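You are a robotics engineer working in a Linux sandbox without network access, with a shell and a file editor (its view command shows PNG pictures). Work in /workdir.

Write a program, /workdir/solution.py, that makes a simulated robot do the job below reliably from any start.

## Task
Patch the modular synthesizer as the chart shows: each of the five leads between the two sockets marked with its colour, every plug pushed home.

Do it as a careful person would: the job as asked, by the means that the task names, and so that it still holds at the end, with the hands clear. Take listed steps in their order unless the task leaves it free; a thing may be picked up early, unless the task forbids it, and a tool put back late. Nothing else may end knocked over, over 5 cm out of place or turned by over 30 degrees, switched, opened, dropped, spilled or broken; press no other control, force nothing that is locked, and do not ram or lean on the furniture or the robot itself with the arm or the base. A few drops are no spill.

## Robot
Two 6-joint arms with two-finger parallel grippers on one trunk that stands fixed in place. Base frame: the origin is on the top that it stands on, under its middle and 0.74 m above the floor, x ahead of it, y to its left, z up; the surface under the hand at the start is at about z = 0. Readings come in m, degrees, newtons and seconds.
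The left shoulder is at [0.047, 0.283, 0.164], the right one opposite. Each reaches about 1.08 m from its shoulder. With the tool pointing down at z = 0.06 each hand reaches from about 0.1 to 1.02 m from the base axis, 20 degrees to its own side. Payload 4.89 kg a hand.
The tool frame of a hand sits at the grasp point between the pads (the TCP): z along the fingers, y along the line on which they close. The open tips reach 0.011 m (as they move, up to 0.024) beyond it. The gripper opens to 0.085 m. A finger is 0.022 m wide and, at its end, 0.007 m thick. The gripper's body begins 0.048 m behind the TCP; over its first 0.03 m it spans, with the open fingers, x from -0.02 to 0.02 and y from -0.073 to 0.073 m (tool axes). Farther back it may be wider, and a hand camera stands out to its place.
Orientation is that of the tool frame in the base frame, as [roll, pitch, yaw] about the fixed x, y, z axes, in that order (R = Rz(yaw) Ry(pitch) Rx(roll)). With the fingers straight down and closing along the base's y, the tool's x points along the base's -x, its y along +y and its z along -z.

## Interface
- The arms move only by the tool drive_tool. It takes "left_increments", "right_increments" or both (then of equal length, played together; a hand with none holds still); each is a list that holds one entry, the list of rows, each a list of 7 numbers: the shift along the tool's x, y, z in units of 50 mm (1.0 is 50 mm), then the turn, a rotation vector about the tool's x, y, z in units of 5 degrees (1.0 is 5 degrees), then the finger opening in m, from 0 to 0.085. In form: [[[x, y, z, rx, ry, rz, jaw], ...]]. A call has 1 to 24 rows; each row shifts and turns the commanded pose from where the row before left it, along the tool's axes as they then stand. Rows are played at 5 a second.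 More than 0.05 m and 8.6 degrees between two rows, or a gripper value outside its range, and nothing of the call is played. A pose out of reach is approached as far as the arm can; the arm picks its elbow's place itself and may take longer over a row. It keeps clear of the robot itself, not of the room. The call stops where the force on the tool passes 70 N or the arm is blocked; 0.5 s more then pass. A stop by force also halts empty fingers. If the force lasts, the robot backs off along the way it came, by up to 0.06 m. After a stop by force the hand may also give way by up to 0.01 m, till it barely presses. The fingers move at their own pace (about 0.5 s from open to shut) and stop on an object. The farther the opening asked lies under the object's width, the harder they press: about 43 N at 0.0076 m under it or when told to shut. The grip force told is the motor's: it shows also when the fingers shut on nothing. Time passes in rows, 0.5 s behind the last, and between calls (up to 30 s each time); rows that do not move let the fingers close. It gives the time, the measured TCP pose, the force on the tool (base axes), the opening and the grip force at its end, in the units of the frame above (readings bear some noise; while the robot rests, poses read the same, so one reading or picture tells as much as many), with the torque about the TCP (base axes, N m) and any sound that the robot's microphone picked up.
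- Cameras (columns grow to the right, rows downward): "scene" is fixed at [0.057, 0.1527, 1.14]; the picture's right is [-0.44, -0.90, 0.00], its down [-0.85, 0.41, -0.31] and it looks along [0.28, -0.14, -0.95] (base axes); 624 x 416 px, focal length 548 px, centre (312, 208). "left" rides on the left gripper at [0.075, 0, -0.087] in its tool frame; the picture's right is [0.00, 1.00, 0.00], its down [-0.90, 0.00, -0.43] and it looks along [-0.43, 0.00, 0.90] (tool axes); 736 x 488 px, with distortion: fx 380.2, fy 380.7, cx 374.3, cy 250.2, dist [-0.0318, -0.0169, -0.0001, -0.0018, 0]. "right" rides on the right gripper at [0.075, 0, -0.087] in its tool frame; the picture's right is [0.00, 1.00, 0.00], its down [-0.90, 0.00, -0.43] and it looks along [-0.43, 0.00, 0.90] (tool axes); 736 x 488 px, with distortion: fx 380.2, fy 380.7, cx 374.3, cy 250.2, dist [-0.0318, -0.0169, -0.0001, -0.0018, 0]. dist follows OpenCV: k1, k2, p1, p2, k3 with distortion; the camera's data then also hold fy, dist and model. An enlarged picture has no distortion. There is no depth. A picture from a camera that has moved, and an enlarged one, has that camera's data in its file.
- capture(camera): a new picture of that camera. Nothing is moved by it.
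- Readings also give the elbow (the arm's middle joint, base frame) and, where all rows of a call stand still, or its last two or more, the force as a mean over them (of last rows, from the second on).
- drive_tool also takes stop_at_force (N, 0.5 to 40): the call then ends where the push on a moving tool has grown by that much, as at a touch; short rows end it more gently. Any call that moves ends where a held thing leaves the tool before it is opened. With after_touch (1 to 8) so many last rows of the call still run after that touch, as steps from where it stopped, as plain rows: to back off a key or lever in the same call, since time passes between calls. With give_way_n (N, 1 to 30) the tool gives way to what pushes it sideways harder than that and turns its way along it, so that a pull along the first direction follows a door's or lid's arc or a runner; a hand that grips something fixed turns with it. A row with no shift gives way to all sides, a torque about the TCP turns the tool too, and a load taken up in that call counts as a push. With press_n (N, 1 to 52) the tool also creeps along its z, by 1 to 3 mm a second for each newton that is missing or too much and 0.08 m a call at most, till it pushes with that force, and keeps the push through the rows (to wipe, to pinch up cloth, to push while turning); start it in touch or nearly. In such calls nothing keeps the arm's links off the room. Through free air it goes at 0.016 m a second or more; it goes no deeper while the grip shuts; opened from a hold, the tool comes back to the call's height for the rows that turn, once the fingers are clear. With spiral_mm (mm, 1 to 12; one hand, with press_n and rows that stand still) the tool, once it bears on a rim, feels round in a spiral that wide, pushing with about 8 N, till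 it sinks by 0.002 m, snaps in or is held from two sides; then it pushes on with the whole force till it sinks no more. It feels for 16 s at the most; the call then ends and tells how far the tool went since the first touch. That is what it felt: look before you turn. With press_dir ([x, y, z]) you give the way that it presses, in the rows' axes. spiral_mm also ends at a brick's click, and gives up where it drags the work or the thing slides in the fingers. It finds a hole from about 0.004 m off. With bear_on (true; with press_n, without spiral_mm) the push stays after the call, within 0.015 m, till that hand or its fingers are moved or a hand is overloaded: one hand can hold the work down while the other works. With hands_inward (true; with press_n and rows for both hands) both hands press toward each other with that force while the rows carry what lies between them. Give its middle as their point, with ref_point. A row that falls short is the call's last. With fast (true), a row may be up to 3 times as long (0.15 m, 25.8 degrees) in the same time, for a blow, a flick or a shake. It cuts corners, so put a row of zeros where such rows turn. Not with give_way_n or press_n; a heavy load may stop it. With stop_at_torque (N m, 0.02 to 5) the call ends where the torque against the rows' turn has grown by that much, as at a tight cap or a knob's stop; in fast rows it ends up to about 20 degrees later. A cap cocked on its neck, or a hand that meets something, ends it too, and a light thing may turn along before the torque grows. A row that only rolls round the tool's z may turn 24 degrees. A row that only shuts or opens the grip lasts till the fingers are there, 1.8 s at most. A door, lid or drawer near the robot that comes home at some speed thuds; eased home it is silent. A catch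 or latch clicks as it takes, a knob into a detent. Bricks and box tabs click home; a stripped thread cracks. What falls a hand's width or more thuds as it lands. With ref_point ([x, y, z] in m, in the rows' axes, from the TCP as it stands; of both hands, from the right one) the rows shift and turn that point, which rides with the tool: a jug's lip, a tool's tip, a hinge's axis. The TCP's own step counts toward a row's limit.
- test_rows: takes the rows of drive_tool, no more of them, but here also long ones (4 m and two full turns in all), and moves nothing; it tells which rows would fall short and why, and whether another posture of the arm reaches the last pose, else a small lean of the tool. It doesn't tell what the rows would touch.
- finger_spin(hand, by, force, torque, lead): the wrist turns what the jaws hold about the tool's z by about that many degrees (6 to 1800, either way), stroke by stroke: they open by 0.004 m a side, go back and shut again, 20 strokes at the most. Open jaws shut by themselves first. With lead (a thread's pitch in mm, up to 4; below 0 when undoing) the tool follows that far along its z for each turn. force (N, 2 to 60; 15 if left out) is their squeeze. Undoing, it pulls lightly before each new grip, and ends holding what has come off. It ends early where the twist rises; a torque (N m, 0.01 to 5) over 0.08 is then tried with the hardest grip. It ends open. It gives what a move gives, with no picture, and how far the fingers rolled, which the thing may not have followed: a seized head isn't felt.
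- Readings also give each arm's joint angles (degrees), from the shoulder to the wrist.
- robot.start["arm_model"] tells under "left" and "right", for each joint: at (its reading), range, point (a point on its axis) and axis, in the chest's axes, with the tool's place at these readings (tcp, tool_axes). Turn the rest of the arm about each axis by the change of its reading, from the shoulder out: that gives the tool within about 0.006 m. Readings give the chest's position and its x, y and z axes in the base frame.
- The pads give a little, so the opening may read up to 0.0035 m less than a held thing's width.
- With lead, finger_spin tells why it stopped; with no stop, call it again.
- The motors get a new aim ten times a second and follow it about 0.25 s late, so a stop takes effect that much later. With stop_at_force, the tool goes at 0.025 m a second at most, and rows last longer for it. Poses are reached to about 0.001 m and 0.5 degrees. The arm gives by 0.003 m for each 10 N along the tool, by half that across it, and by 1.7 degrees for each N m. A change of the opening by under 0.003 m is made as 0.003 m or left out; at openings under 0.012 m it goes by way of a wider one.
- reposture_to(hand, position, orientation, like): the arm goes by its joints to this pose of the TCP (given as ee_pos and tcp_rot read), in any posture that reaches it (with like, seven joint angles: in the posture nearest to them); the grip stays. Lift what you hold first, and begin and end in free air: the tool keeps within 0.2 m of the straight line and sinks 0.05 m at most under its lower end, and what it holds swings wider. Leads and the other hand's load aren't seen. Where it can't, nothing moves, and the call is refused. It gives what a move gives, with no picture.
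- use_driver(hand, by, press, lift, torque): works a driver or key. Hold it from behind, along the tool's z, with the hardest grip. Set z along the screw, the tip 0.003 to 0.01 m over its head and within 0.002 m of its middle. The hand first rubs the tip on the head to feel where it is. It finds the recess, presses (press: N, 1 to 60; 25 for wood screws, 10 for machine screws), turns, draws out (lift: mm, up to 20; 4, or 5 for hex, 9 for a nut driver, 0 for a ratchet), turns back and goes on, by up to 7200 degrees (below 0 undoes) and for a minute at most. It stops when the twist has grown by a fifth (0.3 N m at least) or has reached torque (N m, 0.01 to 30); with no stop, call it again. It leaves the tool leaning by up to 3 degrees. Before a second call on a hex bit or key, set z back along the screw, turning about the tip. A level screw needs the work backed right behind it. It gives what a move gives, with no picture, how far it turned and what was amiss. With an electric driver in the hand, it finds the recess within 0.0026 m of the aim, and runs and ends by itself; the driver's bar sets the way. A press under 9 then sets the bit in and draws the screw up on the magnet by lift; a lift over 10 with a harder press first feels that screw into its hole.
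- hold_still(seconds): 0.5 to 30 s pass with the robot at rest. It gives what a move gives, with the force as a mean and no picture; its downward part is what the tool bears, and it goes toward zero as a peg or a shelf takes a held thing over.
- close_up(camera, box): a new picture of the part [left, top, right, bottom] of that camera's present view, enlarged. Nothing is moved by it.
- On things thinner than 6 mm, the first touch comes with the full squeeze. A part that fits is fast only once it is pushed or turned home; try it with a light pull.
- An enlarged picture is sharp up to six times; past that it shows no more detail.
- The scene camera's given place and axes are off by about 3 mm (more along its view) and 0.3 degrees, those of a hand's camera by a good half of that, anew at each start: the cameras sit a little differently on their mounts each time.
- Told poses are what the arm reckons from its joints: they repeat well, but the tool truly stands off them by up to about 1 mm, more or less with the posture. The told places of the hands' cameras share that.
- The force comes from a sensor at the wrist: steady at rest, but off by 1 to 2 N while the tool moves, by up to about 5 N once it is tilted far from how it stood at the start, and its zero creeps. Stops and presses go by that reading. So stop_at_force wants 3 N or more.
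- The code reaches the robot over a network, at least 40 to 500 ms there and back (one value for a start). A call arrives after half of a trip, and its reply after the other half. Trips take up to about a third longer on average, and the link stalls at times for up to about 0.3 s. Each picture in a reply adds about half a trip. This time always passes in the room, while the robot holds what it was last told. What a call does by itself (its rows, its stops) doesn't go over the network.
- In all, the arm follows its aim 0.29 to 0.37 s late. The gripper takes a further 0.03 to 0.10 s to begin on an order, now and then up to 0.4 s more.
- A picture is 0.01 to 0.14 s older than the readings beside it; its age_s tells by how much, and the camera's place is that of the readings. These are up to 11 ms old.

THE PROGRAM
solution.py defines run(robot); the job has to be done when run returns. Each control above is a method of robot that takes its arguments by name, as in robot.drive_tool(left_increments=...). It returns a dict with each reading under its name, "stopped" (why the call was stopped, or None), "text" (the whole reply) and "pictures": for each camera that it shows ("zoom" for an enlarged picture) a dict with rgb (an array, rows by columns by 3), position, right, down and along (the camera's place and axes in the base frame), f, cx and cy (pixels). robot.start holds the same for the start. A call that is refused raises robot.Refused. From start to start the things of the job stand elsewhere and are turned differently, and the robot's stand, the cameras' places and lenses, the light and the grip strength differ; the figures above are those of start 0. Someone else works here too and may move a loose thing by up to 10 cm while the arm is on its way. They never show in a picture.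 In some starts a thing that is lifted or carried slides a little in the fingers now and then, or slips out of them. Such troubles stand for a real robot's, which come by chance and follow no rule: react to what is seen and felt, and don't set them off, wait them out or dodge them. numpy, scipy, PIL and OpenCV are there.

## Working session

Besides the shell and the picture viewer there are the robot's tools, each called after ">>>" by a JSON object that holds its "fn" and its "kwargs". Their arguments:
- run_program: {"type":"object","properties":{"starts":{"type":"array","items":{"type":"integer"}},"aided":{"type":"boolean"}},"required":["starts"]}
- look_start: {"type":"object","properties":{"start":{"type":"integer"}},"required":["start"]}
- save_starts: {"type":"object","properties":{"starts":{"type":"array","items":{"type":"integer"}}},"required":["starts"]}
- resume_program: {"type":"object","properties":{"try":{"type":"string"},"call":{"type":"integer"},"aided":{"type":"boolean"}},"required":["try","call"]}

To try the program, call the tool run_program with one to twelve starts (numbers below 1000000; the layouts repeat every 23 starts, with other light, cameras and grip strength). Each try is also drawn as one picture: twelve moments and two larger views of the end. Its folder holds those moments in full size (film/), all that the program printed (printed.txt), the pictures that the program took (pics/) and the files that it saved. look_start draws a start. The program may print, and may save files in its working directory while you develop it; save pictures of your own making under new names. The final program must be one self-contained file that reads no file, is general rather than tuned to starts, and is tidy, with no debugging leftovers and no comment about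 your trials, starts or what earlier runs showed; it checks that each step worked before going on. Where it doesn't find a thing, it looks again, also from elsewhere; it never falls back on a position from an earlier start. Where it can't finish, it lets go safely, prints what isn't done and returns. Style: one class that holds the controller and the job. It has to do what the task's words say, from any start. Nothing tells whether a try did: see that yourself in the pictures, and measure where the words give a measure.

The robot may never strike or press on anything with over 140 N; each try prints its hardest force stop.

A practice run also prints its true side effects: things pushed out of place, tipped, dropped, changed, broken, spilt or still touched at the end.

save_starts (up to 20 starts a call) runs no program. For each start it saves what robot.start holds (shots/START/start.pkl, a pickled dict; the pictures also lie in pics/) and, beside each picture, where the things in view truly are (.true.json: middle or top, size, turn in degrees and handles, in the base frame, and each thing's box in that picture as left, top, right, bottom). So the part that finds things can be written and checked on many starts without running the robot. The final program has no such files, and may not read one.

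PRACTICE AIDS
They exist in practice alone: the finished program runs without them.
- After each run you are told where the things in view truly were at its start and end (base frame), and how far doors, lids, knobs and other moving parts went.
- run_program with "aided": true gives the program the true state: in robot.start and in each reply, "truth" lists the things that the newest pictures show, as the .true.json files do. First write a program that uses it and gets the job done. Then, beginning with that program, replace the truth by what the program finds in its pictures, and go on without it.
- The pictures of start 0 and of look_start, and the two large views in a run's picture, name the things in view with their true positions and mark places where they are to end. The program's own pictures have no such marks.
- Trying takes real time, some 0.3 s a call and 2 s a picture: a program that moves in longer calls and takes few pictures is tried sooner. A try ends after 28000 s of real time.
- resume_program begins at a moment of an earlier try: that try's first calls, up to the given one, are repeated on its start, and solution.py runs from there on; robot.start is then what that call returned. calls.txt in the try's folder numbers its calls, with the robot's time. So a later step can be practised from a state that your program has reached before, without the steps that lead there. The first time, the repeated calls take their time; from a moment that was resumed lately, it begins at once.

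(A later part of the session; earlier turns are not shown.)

```bash
cd /workdir; sed -n 620,1230p solution.py
```

```text
            strength = np.maximum(along - 1.5 * np.abs(across), 0).astype(np.float32)
            mask = strength > 0.3 * np.maximum(np.maximum(red, green), blue) + 4
            view.tints[colour] = Record(strength=strength, mask=mask.astype(np.float32))
        return view.tints[colour]

    def sharpened(self, view, colour):
        """The view with a colour's mask cut back to its ridges, which parts plugs and cables that lie side by side."""
        tint = self.tint(view, colour)
        ridges = tint.strength > 0.7 * cv2.dilate(tint.strength, np.ones((5, 5)))
        tints = view.tints | {colour: Record(strength=tint.strength, mask=tint.mask * ridges)}
        return Record(**vars(view) | {"tints": tints})

    def other_lead(self, view, colour, pixels):
        """Whether a lead of another colour shows at these pixels, and so may hide this one."""
        return sum(self.sample(self.tint(view, name).mask, pixels) for name in HUES if name != colour) > 0.5

    def blobs(self, view, colour, thickness):
        """Patches of a colour that are thicker than so many pixels (a number, or one for each pixel)."""
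        mask = cv2.morphologyEx(self.tint(view, colour).mask.astype(np.uint8), cv2.MORPH_CLOSE, np.ones((3, 3)))
        depth = cv2.distanceTransform(mask, cv2.DIST_L2, cv2.DIST_MASK_PRECISE)
        count, labels = cv2.connectedComponents((2 * depth - 1 > thickness).astype(np.uint8))
        found = []
        for label in range(1, count):
            rows, columns = np.nonzero(labels == label)
            radius = depth[rows, columns].max()
            pixels = np.column_stack([columns, rows])
            middle = np.average(pixels, axis=0, weights=depth[rows, columns] ** 2)
            seeds = []
            for index in np.argsort(norm(pixels - middle) / 20 - depth[rows, columns]):
                seed = Record(pixel=pixels[index], radius=depth[rows[index], columns[index]])
                if seed.radius > 0.75 * radius and all(norm(seed.pixel - old.pixel) > old.radius for old in seeds):
                    seeds.append(seed)
            found.append(Record(pixel=middle, radius=radius, reach=norm(pixels - middle).max(), seeds=seeds))
        return found

    # ------------------------------------------------------------------ finding the synthesizer and the chart

    def find_rings(self, view, height):
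        """Pixels of the sockets in a view: bright rings round a dark hole, on a dark panel."""
        step, corner, size = 0.001, np.array([0.0, -0.5, height]), (750, 1000)
        to_view = view.lens @ view.axes @ np.column_stack([step * AHEAD, step * LEFT, corner - view.eye])
        plan = cv2.warpPerspective(view.rgb.min(axis=2), to_view, size, flags=cv2.INTER_LINEAR | cv2.WARP_INVERSE_MAP,
                                   borderValue=255)

        def around(radius):
            shifts = [np.round(radius / step * heading(angle)[:2]).astype(int) for angle in np.arange(12) * np.pi / 6]
            return np.sort([np.roll(plan, shift, axis=(0, 1)) for shift in shifts], axis=0)

        ring, outside = around(0.0065)[2], around(0.0108)[9]
        score = cv2.blur((ring - np.maximum(outside, cv2.blur(plan, (3, 3)))) / (ring + 20), (3, 3))
        rows, columns = np.nonzero((score == cv2.dilate(score, np.ones((21, 21)))) & (score > 0.15))
        offsets = np.stack(np.meshgrid(*[np.arange(-5, 5.1, 0.25)] * 2), axis=-1).reshape(-1, 2)
        offsets = offsets[norm(offsets) < 4.6]
        holes = []
        for middle in np.column_stack([columns, rows]).astype(float):
            for _ in range(5):
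                grey = self.sample(plan, middle + offsets)
                dark = np.clip(np.percentile(grey, 55) - grey, 0, None) + 1e-6
                middle = middle + dark @ offsets / dark.sum()
            holes.append(corner + step * np.append(middle, 0))
        return self.project(view, np.reshape(holes, (-1, 3)))

    def measure_panel(self, views):
        """Fit the sockets, and the cameras' true places on their mounts, to the rings that the views agree on."""
        tracks = []
        for view in views:
            for pixel in self.find_rings(view, CASE_HEIGHT):
                point = self.on_plane(view, pixel, CASE_HEIGHT * UP)
                near = [track for track in tracks if norm(track.point - point) < 0.015]
                if not near:
                    tracks.append(Record(point=point, sightings=[]))
                (near or tracks[-1:])[0].sightings.append((view, pixel))
        tracks = [track for track in tracks
                  if len(track.sightings) >= max(2, 0.6 * sum(self.visible(view, track.point) for view in views))
                  and self.triangulate(track.sightings)[1] < 0.008]
        tracks = [track for track in tracks
                  if not any(norm(track.point - other.point) < 0.035 and len(other.sightings) > len(track.sightings)
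                             for other in tracks)]
        if len(tracks) < 2 * len(HUES):
            return False

        def unpack(values):
            points = np.column_stack([values[19:].reshape(-1, 2), np.full(len(tracks), values[18])])
            return {"left": values[:9], "right": values[9:18]}, points

        def misfit(values):
            mounts, points = unpack(values)
            for view in views:
                self.mount_view(view, mounts[view.hand])
            errors = [(self.project(view, point) - pixel) / 0.5
                      for track, point in zip(tracks, points) for view, pixel in track.sightings]
            return np.concatenate(errors + [values[:18] / np.tile(np.repeat([0.0015, 0.003, 0.0005], 3), 2)])

        first = np.concatenate([np.zeros(18), [CASE_HEIGHT]] + [track.point[:2] for track in tracks])
        fit = least_squares(misfit, first, loss="soft_l1", x_scale=0.001)
        self.mount, self.sockets = unpack(fit.x)
        steps = np.array([b - a for a, b in itertools.combinations(self.sockets, 2)])
        angles = np.arctan2(steps[:, 1], steps[:, 0])
        trial = np.radians(np.arange(-30, 30, 0.1))
        yaw = trial[np.argmax(np.exp(20 * (np.cos(4 * (angles - trial[:, None])) - 1)) @ norm(steps))]
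        axes = spin(UP, yaw)
        local = self.sockets @ axes
        low = local.min(axis=0) * [1, 1, 0] - [CASE_FRONT, CASE_SIDE, 0]
        high = local.max(axis=0) * [1, 1, 0] + [CASE_BACK, CASE_SIDE, CASE_HEIGHT]
        self.case = Record(middle=axes @ (low + high) / 2, axes=axes, half=(high - low) / 2)
        last_row = self.sockets[local[:, 0] > local[:, 0].max() - 0.01]
        knobs = last_row + axes[:, 0] * KNOB_BEHIND + 0.004 * UP
        brackets = [level(self.case.middle) + sign * axes[:, 1] * (self.case.half[1] + 0.007) - 0.006 * UP
                    for sign in (1, -1)]
        self.bumps = np.array([[*point, 0.015] for point in (*knobs, *brackets)])
        return True

    def read_chart(self, views):
        """Find the chart's coloured dots in two views and lay their pattern over the sockets."""
        dots = []
        for colour in HUES:
            rounds = [[blob for blob in self.blobs(view, colour, 7) if blob.reach < blob.radius - 2] for view in views]
            for a, b in itertools.product(*rounds):
                point, miss = self.triangulate([(views[0], a.pixel), (views[1], b.pixel)])
                if miss < 0.002 and 0.03 < point[2] < CHART_HEIGHT and point[0] > self.case.middle[0]:
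                    dots.append((colour, point))
        points = np.reshape([point for _, point in dots], (-1, 3))
        if len(dots) < 2 * len(HUES):
            return False
        planes = [(a, unit(cross(b - a, c - a))) for a, b, c in itertools.combinations(points, 3)
                  if norm(cross(b - a, c - a)) > 0.002]
        planes = [(a, normal) for a, normal in planes if abs(normal[1]) < 0.6]
        if not planes:
            return False
        on_sheet = max((np.abs((points - a) @ normal) < 0.004 for a, normal in planes), key=np.sum)
        colours, points = [colour for (colour, _), keep in zip(dots, on_sheet) if keep], points[on_sheet]
        if any(colours.count(colour) != 2 for colour in HUES):
            return False
        origin = points.mean(axis=0)
        normal = np.linalg.svd(points - origin)[2][2]
        sheet = frame(normal * -np.sign(normal[0]), UP)
        drawn = (points - origin) @ sheet[:, :2]
        real = ((self.sockets - self.case.middle) @ self.case.axes)[:, :2]

        best = None
        for scale in itertools.product(np.arange(0.5, 1.6, 0.05), repeat=2):
            for anchor in real:
                nearest = norm(((drawn - drawn[0]) / scale + anchor)[:, None] - real).argmin(axis=1)
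                if len(set(nearest)) < len(drawn) or (best and np.array_equal(nearest, best.nearest)):
                    continue
                plane = np.column_stack([real, np.ones(len(real))])
                mapping = np.linalg.lstsq(plane[nearest], drawn, rcond=None)[0]
                if norm(plane[nearest] @ mapping - drawn).max() > 0.005 or np.abs(mapping[[0, 1], [1, 0]]).max() > 0.1:
                    continue
                spare = origin + np.delete(plane, nearest, axis=0) @ mapping @ sheet[:, :2].T
                grey = views[0].rgb.mean(axis=2)
                hole, paper = (self.sample(grey, self.project(views[0], spare + shift * sheet[:, 1]))
                               for shift in (0, 0.012))
                marked = np.sum(hole < 0.75 * paper)
                if not best or marked > best.marked:
                    best = Record(nearest=nearest, marked=marked, middle=origin + sheet[:, 1] * mapping[2, 1])
        if not best:
            return False
        self.patch = {colour: [int(i) for i, name in zip(best.nearest, colours) if name == colour] for colour in HUES}
        foot = best.middle - sheet[:, 0] * best.middle[2] / sheet[2, 0]
        half = np.array([CHART_HEIGHT / sheet[2, 0] / 2, CHART_WIDTH / 2, 0.1])
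        self.chart = Record(middle=foot + sheet @ (half * [1, 0, -1]), axes=sheet, half=half)
        self.wall = (foot + sheet[:, 0] * 2 * half[0])[0] + 0.02
        return True

    # ------------------------------------------------------------------ finding plugs

    def outline(self, view, plug):
        """Points on the edge of a plug's barrel and tail as the view sees it, and directions out of that edge."""
        towards = view.eye - point_on(plug, BARREL_MIDDLE)
        near = unit(towards - plug.axis * (towards @ plug.axis))
        across = cross(plug.axis, near)
        points, outward = [], []
        stations = [(s, BARREL_RADIUS) for s in np.linspace(PIN_END + 0.003, BARREL_END - 0.003, 6)]
        if abs(unit(towards) @ plug.axis) < 0.75:
            stations += [(BARREL_END + 0.006, 0.0039), (BARREL_END + 0.009, 0.0035)]
        for side in (across, -across):
            for station, radius in stations:
                points.append(point_on(plug, station) + radius * side)
                outward.append(side)
            for station, sign in ((PIN_END, 1), (BARREL_END, -1)):
                rim = point_on(plug, station)
                facing = unit(view.eye - rim) @ plug.axis * sign
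                bulge = -near if facing > 0 else near
                angles = (52, 62) if sign < 0 else (35, 45, 55) if facing > 0 else (8, 24, 40)
                for angle in np.radians(angles):
                    radial = np.cos(angle) * bulge + np.sin(angle) * side
                    tangent = cross(plug.axis, radial)
                    normal = unit(cross(tangent, view.eye - rim))
                    points.append(rim + BARREL_RADIUS * radial)
                    outward.append(normal * np.sign(normal @ (radial + sign * plug.axis)))
        return np.array(points), np.array(outward)

    def edges(self, view, colour, plug, search):
        """Where the colour really ends near the points of a plug's outline that are in sight."""
        points, outward = self.outline(view, plug)
        seen = self.visible(view, points) & self.visible(view, points + 0.001 * outward)
        points, outward = points[seen], outward[seen]
        pixels = self.project(view, points)
        normals = unit(self.project(view, points + 0.0005 * outward) - pixels)
        reach = max(search * view.f / norm(view.eye - plug.tip), 2.0) + 1
        offsets = np.arange(-reach, reach + 0.01, 0.25)
        probes = pixels[:, None] + offsets[:, None] * normals[:, None]
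        tint = self.tint(view, colour)
        strength = self.sample(tint.strength, probes)
        fall = -gaussian_filter1d(strength, 2, axis=1, order=1, mode="nearest") * 4
        fall *= self.sample(tint.mask, probes - 2 * normals[:, None]) > 0.5
        peak, each = np.argmax(fall, axis=1), np.arange(len(points))
        good = fall[each, peak] > 0.08 * strength.max(axis=1) + 1.5
        good &= (peak > 1) & (peak < len(offsets) - 2)
        good &= self.sample(tint.mask, probes[each, peak] + 3.5 * normals) < 0.5
        borders = np.where(good[:, None], probes[each, peak], pixels)
        clear = ~np.any([self.other_lead(view, colour, borders + out * normals) for out in (1.5, 3)], axis=0)
        good &= clear
        return Record(points=points[good], ends=np.sign(np.round(outward[good] @ plug.axis, 3)), normals=normals[good],
                      pixels=borders[good], expected=clear.sum())

    def fit_plug(self, views, colour, guess, spread=(0.01, 0.01, 0.01, 0.5, 0.5), sideways=None, search=0.005):
        """Move a guessed plug till its outline lies on the edges in the views; None if there are hardly any.

        The spread tells how far off the guess may be: shifted lengthwise, sideways and across; turned sideways
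        and across. Sideways is level unless given. Shading draws the edges in, which is fitted along.
        """
        pivot = point_on(guess, BARREL_MIDDLE)
        sideways = cross(guess.axis, UP) + 1e-6 * LEFT if sideways is None else sideways
        axes = frame(guess.axis, sideways)[:, [2, 0, 1]]
        prior = np.array([*spread, 0.5, 0.001])

        def placed(values):
            axis = unit(guess.axis + axes[:, 1:] @ values[3:5])
            return Record(tip=pivot + axes @ values[:3] + axis * BARREL_MIDDLE, axis=axis)

        def errors(values, plug, found):
            moved = placed(values)
            turn = frame(plug.axis, sideways) @ frame(moved.axis, sideways).T
            points = [(edge.points - plug.tip - np.outer(edge.ends * values[6], plug.axis)) @ turn + moved.tip
                      for edge in found]
            return values[5] - EDGE_INSET + np.concatenate([
                np.sum((self.project(view, part) - edge.pixels) * edge.normals, axis=1)
                for view, part, edge in zip(views, points, found)])

        values = np.zeros(7)
        for reach in (search, search, search / 2, 0.0018, 0.0015):
            plug = placed(values)
            found = [self.edges(view, colour, plug, reach) for view in views]
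            if sum(len(edge.points) for edge in found) < 6:
                return None
< truncated lines 248-365 >
...o(self, hand, target, facing, distance, slant=0.0):
        """Two views of a place from side by side, if possible with the camera on the facing side of the hand."""
        poses = []
        for yaw, lean, farther in itertools.product(np.radians(np.arange(0, 360, 20)), (0, 0.3, -0.3, 0.55), (0, 0.07)):
            side = heading(yaw)
            axes = frame(-UP * np.cos(lean) - side * np.sin(lean), side)
            poses.append((0.3 * angle_between(side, unit(level(facing))) + abs(lean - slant) + 5 * farther,
                          target - axes[:, 2] * (distance + farther) - axes[:, 1] * 0.2 * distance, axes))

        def options():
            for option in self.reachable(hand, poses, JAW_OPEN):
                first = option.goals[hand]
                option.second = self.shifted(first, first.axes[:, 1] * 0.4 * distance)
                if (option.second and np.abs(option.second.joints - first.joints).max() < 0.8
                        and self.clearance({hand: option.second}, None, {hand: JAW_OPEN}, True) >= MARGIN
                        and self.in_sight(first, target) and self.in_sight(option.second, target)):
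                    yield option

        second = self.travel(options(), {hand: JAW_OPEN}).second
        views = [self.snap(hand)]
        self.glide(second, step=0.04)
        return views + [self.snap(hand)]

    def free_plugs(self, views, colour):
        """The plugs of a colour in the views that are neither in a socket nor in a hand."""
        plugs = self.find_plugs(views, colour)
        for plug, index in itertools.product(plugs, set(self.missing(colour)) & set(self.trails)):
            offset = plug.tip - self.sockets[index]
            if plug.axis[2] < -0.95 and norm(level(offset)) < 0.006 and offset[2] < 0:
                self.filled[index], self.proud[index] = colour, max(offset[2] + PIN_END, 0)
        taken = [self.sockets[index] + (0.016 + self.proud.get(index, 0)) * UP
                 for index, name in self.filled.items() if name == colour]
        taken += [point_on(self.plug_in(self.state(hand)), BARREL_MIDDLE) for hand in HANDS if self.held[hand]]
        plugs = [plug for plug in plugs if all(norm(point_on(plug, BARREL_MIDDLE) - point) > 0.02 for point in taken)]
        return [self.rest(views, colour, plug) for plug in plugs[:2]]

    def note_plugs(self, views):
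        """Note where the loose plugs lie; each time that a lead has failed, it is looked for in the other way."""
        for colour in HUES:
            if self.missing(colour):
                shown = [self.sharpened(view, colour) if self.failures[colour] % 2 else view for view in views]
                plugs = self.free_plugs(shown, colour)
                for plug in plugs:
                    plug.on_top = any(self.lies_on_top(view, colour, plug) for view in views)
                unseen = [old for old in self.loose[colour]
                          if not all(self.visible(view, point_on(old, BARREL_MIDDLE)) for view in views)]
                self.loose[colour] = (plugs + unseen)[:2]

    def survey(self):
        """Measure the panel with both cameras, read the chart and note where the leads lie."""
        down = frame(-UP, -AHEAD)
        panel_views, chart_views = [], []
        self.park("right")
        for hand in HANDS:
            side = SIDE[hand] * LEFT
            for spot in ((0.33, 0), (0.3, 0.2), (0.3, -0.2), (0.42, 0), (0.22, 0)):
                view = self.snap_from(hand, np.array([*spot, 0.33]), down)
                rings = self.on_plane(view, self.find_rings(view, CASE_HEIGHT), CASE_HEIGHT * UP)
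                if len(rings) >= 2 * len(HUES):
                    break
            else:
                raise RuntimeError("the synthesizer's sockets were not found")
            middle = np.median(rings, axis=0)
            panel_views += [view, self.snap_from(hand, middle + 0.03 * side + 0.2 * UP, frame(-UP, side)),
                            self.snap_from(hand, middle + 0.04 * AHEAD + 0.15 * UP, frame(-UP - 0.45 * AHEAD, -AHEAD)),
                            self.snap_from(hand, middle - 0.03 * side + 0.2 * UP, frame(-UP, -side))]
            chart_views.append(self.snap_from(hand, middle * LEFT + 0.06 * side + [0.4, 0, 0.35],
                                              frame(0.7 * AHEAD - UP, -AHEAD)))
            if hand == "left":
                self.park(hand)
        if not self.measure_panel(panel_views):
            raise RuntimeError("the synthesizer's sockets could not be measured")
        for view in chart_views:
            self.mount_view(view, self.mount[view.hand])
        others = itertools.product((0.33, 0.42), (0, 0.1, -0.1), (0.5, 0.9))
        while not self.read_chart(chart_views):
            x, y, lean = next(others, (None, None, None))
            if x is None:
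                raise RuntimeError("the chart could not be read")
            chart_views = [self.snap_from("right", np.array([x, y + shift, 0.36]), frame(lean * AHEAD - UP, -AHEAD))
                           for shift in (-0.05, 0.05)]
        for hand in ("right", "left"):
            side = SIDE[hand] * LEFT
            self.note_plugs(self.stereo(hand, level(self.case.middle) + 0.28 * side, side, 0.33))
            self.park(hand)

    def hand_for(self, place):
        return "left" if place[1] > self.case.middle[1] else "right"

    def missing(self, colour):
        return [index for index in self.patch[colour] if index not in self.filled]

    def unfinished(self, colour):
        return any(index not in self.filled or index in self.proud for index in self.patch[colour])

    # ------------------------------------------------------------------ picking a plug up

    def tightness(self, place, axes, width):
        """By how much a grip brings the fingers' linkage, whose edges jut out of its spheres, too near the case."""
        links = self.hand_spheres(width)
        links = links[links[:, 3] > 0.012]
        return max(0.0055 - (box_distance(self.case, links[:, :3] @ axes.T + place) - links[:, 3]).min(), 0)

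    def pin_grips(self, plug):
        """Ways to pinch a plug's pin from above, as (cost, place, axes)."""
        sideways = unit(cross(plug.axis, UP) + 1e-6 * LEFT)
        grips = []
        for lean, roll, depth in itertools.product(np.radians([0, 10, -10, 20, -20, 34, -34]),
                                                   np.radians([0, 12, -12, 25, -25]), (0.0053, 0.004, 0.0028)):
            down = spin(plug.axis, roll) @ cross(plug.axis, sideways)
            axes = frame(down * np.cos(lean) - plug.axis * np.sin(lean), plug.axis)
            deep = depth - 0.022 * max(np.sin(lean), 0)
            back = PIN_END - 0.0045 - (deep + BARREL_RADIUS) * max(-np.tan(lean), 0)
            place = point_on(plug, back) + deep * down + axes @ [0.011, 0, -FINGERTIP]
            cost = abs(lean) + 1.5 * abs(roll) + 150 * (0.0053 - depth) + 0.3 * angle_between(axes[:, 2], -UP)
            cost += 2 * (lean < -0.2)  # leaves the other hand no room, but serves to lay the plug elsewhere
            cost += 200 * self.tightness(place, axes, 0.014)
            cost += sum(0.4 for old in self.tried_grips
                        if norm(place - old.place) < 0.01 and turn_between(axes, old.axes) < 0.1)
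            grips.append((cost, place, axes))
        return self.ranked(grips)

    def grip_options(self, hand, plug, grips, others=None):
        """Those of the grips that this hand can make, each with the state above it from which it goes down."""
        neighbours = [self.plug_spheres(other) for plugs in self.loose.values() for other in plugs
                      if norm(other.tip - plug.tip) > 0.005]
        neighbours = np.vstack([np.zeros((0, 4))] + neighbours)
        for cost, place, axes in grips:
            state = self.posture(hand, place, axes)
            if not state or self.clearance({hand: state}, others, {hand: 0.006}) < 0.0008:
                continue
            widths = [width for width in (0.03, 0.02) if not self.tightness(place, axes, width)] + [0.014]
            for width, approach in itertools.product(widths, (UP, -axes[:, 2])):
                way = [self.shifted(state, rise * approach) for rise in (0, 0.025, 0.05, 0.075, 0.1)]
                if (all(way) and abs(way[-1].joints[5] - state.joints[5]) < 1
                        and self.gap(self.spheres(state, width)[1], neighbours) > 0.002
                        and all(self.clearance({hand: step}, others, {hand: width}) > 0.0008 for step in way)):
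                    yield Record(goals={hand: way[-1]}, grip=state, width=width, approach=approach, cost=cost)
                    break

    def rest(self, views, colour, plug):
        """The measured plug, laid flat on the table or the panel if that is where it lies."""
        middle = point_on(plug, BARREL_MIDDLE)
        on_case = box_distance(self.case, level(middle) + 0.03 * UP) < 0
        height = BARREL_RADIUS + CASE_HEIGHT * on_case
        eye = np.mean([view.eye for view in views], axis=0)
        plug.lying = middle[2] < height + 0.006 and abs(plug.axis[2]) < (0.6 if middle[2] < height + 0.003 else 0.35)
        if plug.lying:
            axis = unit(level(plug.axis))
            middle = eye + (middle - eye) * (height - eye[2]) / (middle[2] - eye[2])
            flat = self.fit_plug(views, colour, Record(tip=middle + axis * BARREL_MIDDLE, axis=axis),
                                 (0.005, 0.005, 1e-5, 0.3, 1e-3), search=0.002)
            if flat:
                plug.tip, plug.axis = flat.tip, flat.axis
        return plug

    def curl(self, colour, plug):
        """The side of a plug to which its lead curls: 1 for left, -1 for right, 0 if the other plug is unknown."""
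        return np.sign(sum((other.tip - plug.tip) @ cross(UP, plug.axis) for other in self.loose[colour]))

    def grips(self, hand, radius):
        return abs(self.width(hand) - 2 * radius) < 0.003

    def pinch(self, hand, option, shift, lying):
        """Go down to a grip, for a lying thing till the fingertips touch, and close; gives the state there."""
        self.glide(self.shifted(option.grip, shift + 0.008 * option.approach))
        goal = option.grip.place + shift - 0.004 * lying * UP
        if self.nudge(hand, goal - self.state(hand).place, step=0.002, stop_at_force=3.5):
            self.nudge(hand, 0.0008 * UP)
        state = self.state(hand)
        self.set_jaw(hand, 0.0)
        return state

    def pick(self, hand, colour, plug):
        """Pinch a plug by its pin and lift it."""
        option = self.travel(self.grip_options(hand, plug, self.pin_grips(plug)))
        self.jaw[hand] = option.width
        self.glide(self.shifted(option.grip, 0.05 * option.approach))
        view = self.snap(hand)
        still = self.fit_plug([view], colour, plug, (0.005, 0.005, 0.0005, 0.1, 0.02))
        crept = still and point_on(still, PIN_END) - point_on(plug, PIN_END)
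        if not still or still.match < 0.5 or norm(crept) > 0.006:
            self.glide(option.goals[hand])
            raise RuntimeError(f"the {colour} plug is no longer where it was seen")
        crept *= max(0, 1 - 0.0015 / (norm(crept) + 1e-9))
        self.tried_grips.append(option.grip)
        state = self.pinch(hand, option, crept, plug.lying)
        if not self.grips(hand, PIN_RADIUS):
            self.set_jaw(hand, option.width)
            self.glide(option.goals[hand])
            raise RuntimeError(f"the fingers did not close on the {colour} pin")
        flat = np.array([1, 0, 1])
        self.held[hand] = Record(colour=colour, by_pin=True, tip=(plug.tip + crept - state.place) @ state.axes * flat,
                                 axis=unit(plug.axis @ state.axes * flat))
        self.curls[colour] = self.curl(colour, plug)
        self.loose[colour] = [other for other in self.loose[colour] if norm(other.tip - plug.tip) > 0.005]
        self.glide(option.goals[hand])

    def pulls(self, hand, colour, plug, stretches):
        """Options for drawing a plug to a freer place by one of these stretches of its cable, the best first."""
        pulls = []
        for stretch, bearing, length in itertools.product(stretches, np.radians(np.arange(0, 360, 20)), (0.08, 0.14)):
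            pull, lead = length * heading(bearing), level(stretch.tip - plug.tip)
            if pull @ lead > 0:
                pin = level(stretch.tip + pull) - norm(lead) * unit(lead + pull)
                cost = self.crowding(colour, pin) + 0.3 * angle_between(unit(pull), unit(lead))
                cost += 8 * norm(stretch.tip - point_on(plug, PLUG_END))
                cost += sum(20 * max(0.07 - norm(level(other.tip - pin)), 0) for other in self.loose[colour])
                pulls.append((cost, stretch, pull))
        for cost, stretch, pull in self.ranked(pulls)[:200]:
            if not hasattr(stretch, "option"):
                stretch.option = next(self.grip_options(hand, stretch, self.pin_grips(stretch)[:30]), None)
            lifted = stretch.option and self.shifted(stretch.option.grip, 0.025 * stretch.option.approach)
            end = lifted and self.shifted(lifted, pull)
            way = end and self.leg({hand: lifted}, {hand: end})
            if way and all(self.clearance(states, None, {hand: 0.03}) > 0.004 for states in way):
                yield Record(**vars(stretch.option), way=[{hand: lifted}] + way, pull=pull)

    def tug(self, colour, plug):
        """Draw a plug whose pin cannot be gripped where it lies along the table by its cable."""
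        hand = self.hand_for(plug.tip)
        self.park(OTHER[hand])
        stretches = self.find_cable(self.stereo(hand, point_on(plug, 0.13), plug.axis, 0.25), colour)
        option = self.travel(self.pulls(hand, colour, plug, stretches))
        self.jaw[hand] = option.width
        self.pinch(hand, option, np.zeros(3), True)
        if self.width(hand) > CABLE_RADIUS:
            self.play(option.way, stop_at_force=SNAG)
            self.loose[colour] = []
        self.set_jaw(hand, 0.03)
        self.withdraw(hand, HOVER * UP)

    # ------------------------------------------------------------------ handing it over

    def aim(self, hand, hold, tip, axis, sideways):
        """The state in which a hand that holds a plug in this way has its tip here, pointing along the axis."""
        axes = frame(axis, sideways) @ frame(hold.axis, LEFT).T
        return self.posture(hand, tip - axes @ hold.tip, axes)

    def taking(self, taker, plug, sideways):
        """The taker's states for a handover: two to look from, one in line with the plug, and the grip."""
        grip = self.aim(taker, BARREL_HOLD, plug.tip, plug.axis, sideways)
        if not grip:
            return None
        shifts = [(0.005, 0.035, -0.09), (0.005, -0.035, -0.09), (0, 0, -0.06)]
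        states = [self.shifted(grip, grip.axes @ shift) for shift in shifts] + [grip]
        return states if all(states) and np.ptp([state.joints[5] for state in states]) < 1 else None
```

```bash
cd /workdir; sed -n 1230,1834p solution.py
```

```text
        return states if all(states) and np.ptp([state.joints[5] for state in states]) < 1 else None

    def meetings(self, giver, anchor=None):
        """Options for where to hand the held plug over, the best first; the anchor is where its cable is fast."""
        taker, hold, now = OTHER[giver], self.held[giver], self.state(giver)
        places = []
        for x, y, z, bearing in itertools.product(np.arange(0.2, 0.51, 0.05), np.arange(-0.5, 0.51, 0.05), (0.16, 0.23),
                                                  np.radians(np.arange(0, 360, 15))):
            tip, outward = np.array([x, y, z]), heading(bearing)
            cost = 0.4 * angle_between(outward, SIDE[giver] * LEFT) + 2 * z
            if anchor is None:
                cost += 2 * norm(level(tip - now.place)) + abs(x - 0.33) - 4 * z
            else:
                span = norm(tip - 0.062 * outward + 0.037 * UP - anchor)
                if span > SPAN - 0.02:
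                    continue
                cost += 5 * abs(span - 0.23) + 0.8 * angle_between(outward, unit(level(tip - anchor))) + abs(x - 0.33)
            cost += 8 * self.loop_depth(beads(tip, tip - 0.14 * outward + 0.12 * UP, 0.03, 0.1))
            places.append((cost, tip, outward))
        options = []
        for cost, tip, outward in sorted(places, key=lambda place: place[0])[:1500]:
            for extra, pitch in ((0, 0.55), (0.25, 0.85), (0.4, 0.25)):
                axis, sideways = outward * np.cos(pitch) - UP * np.sin(pitch), cross(outward, UP)
                state = self.aim(giver, hold, tip, axis, sideways)
                if state:
                    options.append((cost + extra + 0.25 * abs(state.joints[5] - now.joints[5]), state, sideways))
        for cost, state, sideways in self.ranked(options):
            steps = self.taking(taker, self.plug_in(state), sideways)
            away = self.shifted(state, -0.08 * state.axes[:, 2])
            if (steps and away and self.clearance({giver: state}, {taker: steps[0]}, {taker: 0.04}, True) >= MARGIN
                    and self.clearance({giver: away}, {taker: steps[-1]}, {giver: 0.03, taker: 0.04}) >= 0.006
                    and all(self.clearance({taker: step}, {giver: state}, {taker: 0.04}, step is not steps[-1])
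                            >= (0.006 if step is steps[-1] else MARGIN) for step in steps[::-1])):
                yield Record(goals={giver: state}, cost=cost)

    def anchor(self, colour):
        fast = [self.sockets[index] + (PLUG_END - PIN_END) * UP for index in self.patch[colour] if index in self.filled]
        return fast[0] if fast else None

    def hand_over(self, giver):
        """Pass the plug that one hand holds by the pin to the other, which takes it by the barrel."""
        taker, colour = OTHER[giver], self.held[giver].colour
        self.park(taker)
        option = self.travel(option for option in self.meetings(giver, self.anchor(colour))
                             if self.clearance(option.goals, roomy=True) >= MARGIN)
        state = self.state(giver)
        plug = self.plug_in(state)
        steps = self.taking(taker, plug, state.axes[:, 1])
        if not steps:
            raise RuntimeError("the plug is out of the other hand's reach")
        self.travel([Record(goals={taker: steps[0]})], {taker: 0.04})
        views = [self.snap(taker)]
        self.glide(steps[1])
        views.append(self.snap(taker))
        seen = self.fit_plug(views, colour, plug, (0.005, 0.002, 0.004, 0.03, 0.15), state.axes[:, 1])
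        if not seen or seen.match < 0.6:
            seen = next((found for found in self.find_plugs(views, colour) if norm(found.tip - plug.tip) < 0.04), None)
        if not seen:
            raise RuntimeError(f"the {colour} plug was not seen in the {giver} hand")
        steps = self.taking(taker, seen, state.axes[:, 1])
        if not steps or self.clearance({taker: steps[3]}, None, {taker: 0.04}) < 0.002:
            raise RuntimeError(f"the {colour} plug lies awkwardly in the {giver} hand")
        self.glide(steps[2])
        self.glide(steps[3], step=0.015)
        if norm(self.state(taker).place - steps[3].place) > 0.001:
            self.glide(steps[3])
        grip = self.state(taker)
        self.set_jaw(taker, 0.0)
        if not self.grips(taker, BARREL_RADIUS):
            self.set_jaw(taker, 0.04)
            self.glide(steps[2])
            raise RuntimeError(f"the fingers did not close on the {colour} barrel")
        flat = np.array([1, 0, 1])
        self.set_jaw(giver, 0.03)
        self.held[giver] = None
        self.held[taker] = Record(colour=colour, by_pin=False, tip=(seen.tip - grip.place) @ grip.axes * flat,
                                  axis=unit(seen.axis @ grip.axes * flat))
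        self.glide(self.shifted(state, -0.08 * state.axes[:, 2]))

    def check_grip(self, hand):
        if not self.grips(hand, BARREL_RADIUS):
            raise RuntimeError(f"the {self.held[hand].colour} plug has slipped from the fingers")

    def check_hold(self, hand):
        """See where the plug sits in the fingers now."""
        self.check_grip(hand)
        state, hold, view = self.state(hand), self.held[hand], self.snap(hand)
        plug = self.plug_in(state)
        fits = [self.fit_plug([view], hold.colour, Record(tip=point_on(plug, back), axis=plug.axis),
                              (0.004, 0.0005, 0.001, 0.01, 0.03), state.axes[:, 1])
                for back in (0, -0.007, 0.007, -0.014)]
        fits = [fit for fit in fits if fit and fit.match > 0.45]
        if fits:
            seen = max(fits, key=lambda fit: fit.support + 3 * fit.foot - 200 * norm(fit.tip - plug.tip))
            hold.tip = (seen.tip - state.place) @ state.axes * [1, 0, 1]
            hold.axis = unit(seen.axis @ state.axes * [1, 0, 1])

    # ------------------------------------------------------------------ plugging it in

    def upright(self, hand, tip, trail):
        """The state with the held plug pointing down, its tip here and its cable leaving towards the trail."""
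        hold = self.held[hand] if self.held[hand] and not self.held[hand].by_pin else BARREL_HOLD
        return self.aim(hand, hold, tip, -UP, cross(UP, trail))

    def descent(self, hand, index, trail):
        """The states on the way down into a socket, if the hand can take it; else None."""
        states = [self.upright(hand, self.sockets[index] + height * UP, trail) for height in (HOVER, 0.03, 0, -PIN_END)]
        others = {OTHER[hand]: self.parked(OTHER[hand])}
        if (all(states) and np.ptp([state.joints[5] for state in states]) < 1
                and all(self.clearance({hand: state}, others, {hand: 0.028}, skip=index) >= 0.004
                        for state in states[::-1])):
            return states
        return None

    def covering(self, colour, ends):
        """How much a lead's loop would be in the way of the other leads' empty sockets; ends are (socket, trail)."""
        (a, a_trail), (b, b_trail) = ((self.sockets[index], trail) for index, trail in ends)
        for reach in np.arange(0.13, 0, -0.01):
            corners = np.array([a, a + reach * a_trail, b + reach * b_trail, b])
            if norm(np.diff(corners, axis=0)).sum() < 0.85 * CABLE_LENGTH:
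                break
        empty = self.sockets[[index for name in HUES if name != colour for index in self.missing(name)]]
        gaps = np.min([segment_distance(*pair, empty) for pair in zip(corners, corners[1:])], axis=0)
        return np.exp(-(gaps / 0.035) ** 2).sum()

    def crowding(self, colour, spot):
        """How hard a pin would be to reach at this place on the table."""
        others = [point_on(plug, np.linspace(0, 0.22, 23))
                  for name in HUES if name != colour for plug in self.loose[name]]
        limits = [box_distance(self.case, spot) - 0.08, box_distance(self.chart, spot) - 0.09,
                  self.wall - 0.12 - spot[0], norm(spot) - 0.26, 0.45 - abs(spot[1]),
                  *(norm(level(spot - arm.points[0])) - 0.24 for arm in self.arms.values()),
                  *(0.5 * (norm(level(points - spot)).min() - 0.05) for points in others)]
        return -15 * np.minimum(limits, 0).sum() + 8 * self.loop_depth(np.array([[*level(spot) + 0.1 * UP, 0.02]]))

    def trail_options(self, colour, curl):
        """Ways to lay a lead out from one of its sockets onto the table, as (cost, socket, trail), the best first."""
        options = []
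        for (index, mate), bearing in itertools.product(itertools.permutations(self.patch[colour]),
                                                        np.radians(np.arange(0, 360, 10))):
            trail, socket = heading(bearing), self.sockets[index]
            spots = level(socket) + LANDINGS @ [trail, curl * cross(trail, UP)]
            cost = np.mean([self.crowding(colour, spot) for spot in spots])
            if cost < 1.2:
                cost += 0.3 * min(self.covering(colour, [(index, trail), (mate, heading(angle))])
                                  for angle in np.radians(np.arange(0, 360, 45)))
                cost += 0.3 * np.exp(-(segment_distance(socket, socket + 0.2 * trail, self.sockets[mate]) / 0.04) ** 2)
                cost += 0.5 * (index in self.trails and trail @ self.trails[index] > 0.99)
                options.append((cost, index, trail))
        return self.ranked(options)

    def landings(self, hand, colour, curl):
        """Options for bringing a hanging lead to a socket so that its other plug comes to lie on free table."""
        others = {OTHER[hand]: self.parked(OTHER[hand])}
        for cost, index, trail in self.trail_options(colour, curl):
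            way = [self.upright(hand, level(self.sockets[index]) + out * trail + height * UP, trail)
                   for out, height in ((0.22, 0.48), (0.22, 0.4), (0.21, 0.27), (0.12, 0.2))]
            way = way if way[0] else way[1:]
            down = all(way) and self.descent(hand, index, trail)
            if (down and np.ptp([state.joints[5] for state in way + down]) < 1.5
                    and all(self.clearance({hand: state}, others) >= MARGIN for state in way)):
                yield Record(goals={hand: way[0]}, way=way[1:] + down[:1], index=index, trail=trail, cost=cost)

    def lay_out(self, hand):
        """Lift the whole lead and carry it to its first socket; gives that socket and the cable's direction."""
        state, colour = self.state(hand), self.held[hand].colour
        rise = (0.48 - self.plug_in(state).tip[2]) * UP
        shifts = (0 * UP, 0.06 * AHEAD, -0.06 * AHEAD, 0.06 * LEFT, -0.06 * LEFT, -0.08 * UP, -0.16 * UP)
        self.travel(self.reachable(hand, [(norm(shift), state.place + rise + shift, state.axes) for shift in shifts]))
        option = self.travel(self.landings(hand, colour, self.curls[colour]))
        self.loose[colour] = []
        for state in option.way:
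            self.glide(state)
        return option.index, option.trail

    def swing_round(self, hand, goal):
        """Pass the lead's fast end in an arc, with the cable's side of the hand towards it, so that it doesn't wind."""
        start, anchor = self.state(hand), self.anchor(self.held[hand].colour)
        stages = int(abs(goal.joints[5] - start.joints[5]) / 2) + 1
        for axes in map(self.turning(start, goal), np.arange(1, stages) / stages):
            outward = unit(cross(UP, axes[:, 1]))
            poses = [(5 * abs(rise - 0.2) - 10 * out, anchor + out * outward + rise * UP, axes)
                     for out in (0.11, 0.08, 0.05, 0.02) for rise in (0.2, 0.24, 0.16)]
            options = (option for option in self.reachable(hand, poses) if self.route(option.goals, detours=0))
            option = next(options, None)
            if option:
                self.travel([option])

    def bring_over(self, hand):
        """Carry the lead's second plug to its socket; gives that socket and the cable's direction."""
        colour = self.held[hand].colour
        first, index = sorted(self.patch[colour], key=lambda index: index not in self.filled)
        natural = unit(self.sockets[first] - self.sockets[index] + 0.05 * self.trails[first])
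        options = []
        for trail in map(heading, np.radians(np.arange(0, 360, 15))):
            down = self.descent(hand, index, trail)
            if down:
                cost = self.covering(colour, [(first, self.trails[first]), (index, trail)])
                cost += 0.3 * angle_between(trail, natural)
                cost += max(abs(down[0].joints[5] - self.state(hand).joints[5]) - 4, 0)
                options.append((cost, Record(goals={hand: down[0]}, trail=trail)))
        options = [option for _, option in self.ranked(options)]
        if options:
            self.swing_round(hand, options[0].goals[hand])
        return index, self.travel(options).trail

    def depth_in(self, hand, index):
        return (self.sockets[index] - self.plug_in(self.state(hand)).tip)[2]

    def slide_in(self, hand, index):
        """Lower the held plug onto a socket and follow the slope of its mouth; tells whether it went in."""
        rest = self.force(hand)
        for depth in (-0.004, 0.0095):
            way = self.sockets[index] - depth * UP - self.plug_in(self.state(hand)).tip
            if self.nudge(hand, way, step=0.002, stop_at_force=5):
                break
        for _ in range(7):
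            load = self.force(hand) - rest
            if self.depth_in(hand, index) > 0.007 or load[2] > 12:
                break
            self.nudge(hand, level(load) * 0.0003 * (norm(level(load)) > 0.8) - 0.0015 * UP)
        return self.depth_in(hand, index) > 0.007

    def enter(self, hand, index, trail):
        """Feel for a socket's hole, as the plug may have swung in the fingers; tells whether it was found."""
        hold = self.held[hand]
        tip, axis = hold.tip, hold.axis
        for swing, aside in PROBES:
            hold.axis = spin(LEFT, swing / PIVOT_TO_TIP) @ axis
            hold.tip = tip + PIVOT_TO_TIP * (hold.axis - axis) + aside * LEFT
            self.glide(self.upright(hand, self.sockets[index] + 0.01 * UP, trail), step=0.01)
            if self.slide_in(hand, index):
                return True
            self.nudge(hand, 0.012 * UP)
        hold.tip, hold.axis = tip, axis
        return False

    def sweep(self, hand, index):
        """Stir round a socket with the pin that is in it, to push cables off the nut."""
        self.nudge(hand, (self.depth_in(hand, index) + 0.002) * UP)
        start = self.state(hand)
        for reach in (0.014, 0.01):
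            way = [{hand: self.shifted(start, reach * min(turn, 1) * heading(2 * np.pi * turn))}
                   for turn in np.linspace(0.1, 2, 24)]
            if all(states[hand] and self.clearance(states, skip=index) > 0.002 for states in way):
                self.play(way, stop_at_force=SNAG)
                break

    def regrip(self, hand, index):
        """Take a new hold of a plug that stands in a socket, as it may be wedged or have slid in the fingers."""
< truncated lines 251-313 >
... None
        self.proud.pop(index, None)
        self.withdraw(hand, 0.035 * UP)
        proud = self.standing(index, self.snap(hand))
        if proud and proud > 0.003:
            self.proud[index] = proud
        self.withdraw(hand, 0.03 * UP - 0.02 * trail)
        self.withdraw(hand, 0.15 * UP)

    def withdraw(self, hand, shift):
        """Move a hand away from the panel gently; if a cable has caught on it, work it loose."""
        start = self.state(hand)
        goal = self.shifted(start, shift)
        if not goal or self.own_gap(goal) < min(OWN_MARGIN, self.own_gap(start)):
            return
        for sidestep in ([0.03, 0, 0], [-0.03, 0.02, 0], [-0.03, -0.02, 0], [0.03, 0.03, 0], [0.03, -0.03, 0]):
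            if not self.nudge(hand, goal.place - self.state(hand).place, stop_at_force=SNAG / 2):
                return
            slack = self.shifted(self.state(hand), level(start.axes @ sidestep) - 0.02 * UP)
            if slack and self.clearance({hand: slack}) > 0.003:
                self.nudge(hand, slack.place - self.state(hand).place, step=0.005, stop_at_force=2 * SNAG)
            if not self.held[hand]:
                self.set_jaw(hand, 0.05 if self.jaw[hand] < 0.04 else 0.028)
        raise RuntimeError(f"a cable holds the {hand} hand back")

    def standing(self, index, view):
        """How far a plug stands proud of its socket; None if the view doesn't show it there."""
        home = self.sockets[index] - PIN_END * UP
        fits = [self.fit_plug([view], self.filled[index], Record(tip=home + rise * UP, axis=-UP),
                              (0.004, 0.0006, 0.0006, 0.015, 0.015), search=0.003)
                for rise in np.arange(0, PIN_END, 0.006)]
        seen = max(filter(None, fits), key=lambda fit: fit.support, default=None)
        return (seen.tip - home)[2] if seen and seen.match > 0.8 and seen.support >= 15 and seen.foot >= 4 else None

    def seize(self, index):
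        """Take a plug that stands in a socket by its barrel; gives the hand and the way that its cable may leave."""
        colour = self.filled[index]
        choices = [(abs(turn) - SIDE[hand] * self.trails[index][1], hand, spin(UP, turn) @ self.trails[index])
                   for hand in HANDS for turn in np.radians([0, 15, -15, 30, -30, 50, -50])]
        for _, hand, trail in self.ranked(choices):
            down = self.descent(hand, index, trail)
            if down:
                break
        else:
            raise RuntimeError(f"the {colour} plug cannot be reached in its socket")
        self.park(OTHER[hand])
        self.travel([Record(goals={hand: down[0]})], {hand: 0.028})
        self.glide(self.shifted(down[-1], self.proud.get(index, 0) * UP), step=0.015)
        self.set_jaw(hand, 0.0)
        if not self.grips(hand, BARREL_RADIUS):
            self.release(hand, index, trail)
            raise RuntimeError(f"the fingers did not close on the {colour} barrel")
        self.held[hand] = Record(colour=colour, **vars(BARREL_HOLD))
        return hand, trail

    def press(self, index):
        """Push a plug home that stands proud of its socket."""
        hand, trail = self.seize(index)
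        self.push_home(hand, index, friction=22)
        self.pressed.add(index)
        self.release(hand, index, trail)
        if index in self.proud:
            raise RuntimeError(f"the {self.filled[index]} plug still stands proud")

    def unplug(self, index):
        """Draw a plug out of its socket again and keep it in hand."""
        hand, _ = self.seize(index)
        del self.filled[index]
        self.proud.pop(index, None)
        self.nudge(hand, 0.045 * UP)
        self.check_hold(hand)
        self.glide(self.shifted(self.state(hand), 0.08 * UP))

    def put_down(self, hand):
        """Lay the held plug on a free part of the table."""
        hold, now, options = self.held[hand], self.state(hand), []
        anchor = self.anchor(hold.colour)
        for x, y, steeper in itertools.product(np.arange(0.25, 0.56, 0.03), np.arange(-0.45, 0.46, 0.03),
                                               (0, 0.3, 0.6)):
            tip = np.array([x, y, 0.015])
            outward = unit(level(tip - (self.case.middle if anchor is None else anchor)))
            cost = self.crowding(hold.colour, level(tip)) + steeper + norm(tip - now.place)
            cost += sum(20 * max(0.09 - norm(level(other.tip - tip)), 0) for other in self.loose[hold.colour])
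            if cost < 2.5 and (anchor is None or 0.2 < norm(tip - anchor) < SPAN + 0.02):
                pitch = steeper + (0 if hold.by_pin else 0.6)
                state = self.aim(hand, hold, tip, outward * np.cos(pitch) - UP * np.sin(pitch), cross(outward, UP))
                above = state and self.shifted(state, HOVER * UP)
                if above:
                    options.append((cost, above, state))
        option = self.travel(Record(goals={hand: above}, low=state) for _, above, state in self.ranked(options)
                             if self.clearance({hand: state}, None, {hand: 0.03}) > 0.004
                             and self.clearance({hand: above}, roomy=True) > MARGIN)
        self.glide(option.low)
        self.loose[hold.colour] = [Record(**vars(self.plug_in(self.state(hand))), on_top=False)]
        self.set_jaw(hand, 0.03)
        self.held[hand] = None
        self.glide(option.goals[hand])

    # ------------------------------------------------------------------ the job

    def search(self, colour):
        """Look for a loose plug: first where its lead was laid out, then over the whole table."""
        middle = level(self.case.middle)
        spots = [level(self.sockets[index]) + 0.22 * self.trails[index]
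                 for index in self.patch[colour] if index in self.filled]
        around = ((0, 0.3, 0), (0, 0.05, 0.07), (-0.17, 0.15, 0), (0.15, 0.3, 0), (0.12, 0.05, 0), (0, 0.5, 0))
        spots += [middle + [x, sign * y, z] for x, y, z in around for sign in (1, -1)]
        for spot in spots:
            hand = self.hand_for(spot)
            self.park(OTHER[hand])
            self.note_plugs(self.stereo(hand, spot, SIDE[hand] * LEFT, 0.3))
            if self.loose[colour]:
                return
            if not self.missing(colour):
                break
        raise RuntimeError(f"no loose {colour} plug was found")

    def choose_pick(self, colour, hands):
        """The best (hand, plug) among the loose plugs of a colour, or None.

        Of two leads that are twisted together, the end that lies on top comes away; the other would tie them.
        """
        choices = []
        for hand, plug in itertools.product(hands, self.loose[colour]):
            other = OTHER[hand]
            option = next(self.grip_options(hand, plug, self.pin_grips(plug), {other: self.parked(other)}), None)
            if not option:
                continue
            cost = option.cost - 3 * SIDE[hand] * plug.tip[1]
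            if self.anchor(colour) is None:
                landing = next(self.landings(other, colour, self.curl(colour, plug)), Record(cost=2))
                cost += 2 * landing.cost + 2.5 * SIDE[hand] * plug.tip[1] - 0.8 * plug.on_top
            choices.append((cost, hand, plug))
        return self.ranked(choices)[0][1:] if choices else None

    def look_closely(self, colour):
        """Find a loose plug of the colour and measure it from near by; gives the hand that has looked."""
        if not self.loose[colour]:
            self.search(colour)
        plug = self.loose[colour][0]
        hand, plug = self.choose_pick(colour, HANDS) or (self.hand_for(plug.tip), plug)
        self.park(OTHER[hand])
        for turn, slant in ((0, 0), (1.5, 0.55), (-1.5, 0.55)):
            views = self.stereo(hand, point_on(plug, BARREL_MIDDLE), spin(UP, turn) @ plug.axis, 0.19, slant)
            self.loose[colour] = []
            self.note_plugs(views)
            if self.loose[colour]:
                return hand
        raise RuntimeError(f"the {colour} plug is no longer where it was seen")

    def fetch(self, colour):
        """Get a plug of the colour into a hand; a lead whose loose plugs are out of reach is moved first."""
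        for _ in range(3):
            hand = self.look_closely(colour)
            choice = self.choose_pick(colour, [hand])
            if choice:
                return self.pick(hand, colour, choice[1])
            if self.choose_pick(colour, HANDS):
                continue
            if self.anchor(colour) is not None:
                return self.unplug(next(index for index in self.patch[colour] if index in self.filled))
            self.tug(colour, self.loose[colour][self.random.integers(len(self.loose[colour]))])
        raise RuntimeError(f"no {colour} plug can be gripped")

    def next_lead(self):
        """The lead to go on with: one that is begun, else the one that is the least in the others' way."""
        options = []
        for colour in HUES:
            if self.unfinished(colour):
                begun = self.anchor(colour) is not None
                costs = [] if begun else [option[0] for curl in (1, -1) for option in self.trail_options(colour, curl)]
                options.append((min(costs, default=2) - 4 * begun + 3 * (self.failures[colour] // 4), colour))
        return min(options)[1] if options else None

    def patch_one(self, colour):
        """Bring one plug of a lead into its socket."""
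        fast = [index for index in self.patch[colour] if index in self.filled]
        fast.sort(key=lambda index: index not in self.proud)
        if fast and self.setbacks % 4 == 3:
            self.unplug(fast[0])
        elif fast and fast[0] in self.proud:
            self.press(fast[0])
            return
        else:
            self.fetch(colour)
        for hand in HANDS:
            if self.held[hand] and self.held[hand].by_pin:
                self.hand_over(hand)
        hand = next(hand for hand in HANDS if self.held[hand])
        self.park(OTHER[hand])
        self.insert(hand, *(self.lay_out(hand) if self.anchor(colour) is None else self.bring_over(hand)))

    def inspect(self):
        """Look the patch over from several sides, and note the plugs that have come out or stand proud."""
        readings = {index: [] for index in self.filled}
        for bearing, index in itertools.product((0.9, 1.5, 0.4, 2.0, 0, 1.2), sorted(readings)):
            if index not in readings or bearing in [seen_from for seen_from, _ in readings[index]]:
                continue
            hand = self.hand_for(self.sockets[index] + 0.02 * LEFT)
            self.park(OTHER[hand])
            poses = []
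            for yaw, lean, distance in itertools.product((0, 0.25, -0.25, 0.5), (0.25, 0.1), (0.31, 0.35, 0.39)):
                side = spin(UP, -SIDE[hand] * (bearing + yaw)) @ -AHEAD
                axes = frame(-UP * np.cos(lean) - side * np.sin(lean), side)
                poses.append((abs(yaw) - 2 * lean + 4 * distance,
                              self.sockets[index] - axes @ (CAMERA + distance * unit([-0.3, 0, 0.9])), axes))
            self.travel(self.reachable(hand, poses, JAW_OPEN), {hand: JAW_OPEN})
            view = self.snap(hand)
            rings = self.on_plane(view, self.find_rings(view, self.sockets[0][2]), self.sockets[0])
            for other in sorted(readings):
                sight = view.eye - self.sockets[other]
                if other != index and (norm(sight) > 0.42 or unit(sight)[2] > 0.93):
                    continue
                proud = self.standing(other, view)
                readings[other].append((bearing, proud))
                heights = [height for _, height in readings[other] if height is not None]
                if proud is None and np.any(norm(rings - self.sockets[other]) < 0.003):
                    self.loose[self.filled.pop(other)] = []
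                elif len(heights) > 1 and min(heights[-2:]) > (0.004 if other in self.pressed else 0.002):
                    self.proud[other] = np.median(heights)
                elif proud is None or abs(proud) > 0.002:
                    continue
                del readings[other]

    def recover(self):
        """After a setback, get the hands free and clear."""
        for hand in HANDS:
            if self.lost(hand):
                self.loose[self.held[hand].colour], self.held[hand] = [], None
            height = self.state(hand).place[2]
            if height < (0.12 if self.held[hand] else 0.28):
                self.withdraw(hand, (0.08 if self.held[hand] else 0.3 - height) * UP)
        for hand in sorted(HANDS, key=lambda hand: bool(self.held[hand])):
            if self.held[hand]:
                self.put_down(hand)
            self.park(hand)

    def attempt(self, step, *arguments):
        try:
            step(*arguments)
            return True
        except (RuntimeError, self.robot.Refused) as setback:
            self.setbacks, self.trouble = self.setbacks + 1, str(setback)
            return False

    def let_go(self, hand):
        """Lower a plug that cannot be laid down as far as it goes, and open the fingers."""
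        for _ in range(12):
            lower = self.shifted(self.state(hand), -0.03 * UP)
            free = lower and self.clearance({hand: lower}, roomy=True) >= MARGIN
            if not free or self.play([{hand: lower}], stop_at_force=SNAG):
                break
        self.loose[self.held[hand].colour], self.held[hand] = [], None
        self.set_jaw(hand, 0.04)

    def get_clear(self):
        """Get the hands free and clear, if need be by letting a plug go; tells whether they are."""
        if any(self.attempt(self.recover) for _ in range(3)):
            return True
        for hand in HANDS:
            if self.held[hand]:
                self.attempt(self.let_go, hand)
        return any(self.attempt(self.recover) for _ in range(3))

    def work(self):
        """Patch lead after lead; tells whether the hands end clear. With a hand that is caught the job stops."""
        for _ in range(ROUNDS):
            colour = self.next_lead()
            if not colour:
                self.attempt(self.inspect)
                colour = self.next_lead()
            if not colour:
                break
            if self.attempt(self.patch_one, colour):
                self.setbacks = 0
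                continue
            self.failures[colour] += 1
            if not self.get_clear():
                return False
        return self.get_clear()

    def run(self):
        surveyed = any(self.attempt(self.survey) for _ in range(3))
        clear = self.work() if surveyed else self.get_clear()
        undone = [colour for colour in HUES if not self.patch or self.unfinished(colour)]
        if undone:
            print(f"Not patched: {', '.join(undone)} ({self.trouble}).")
        if not clear:
            print(f"The hands are not clear ({self.trouble}).")


def run(robot):
    Patcher(robot).run()
```

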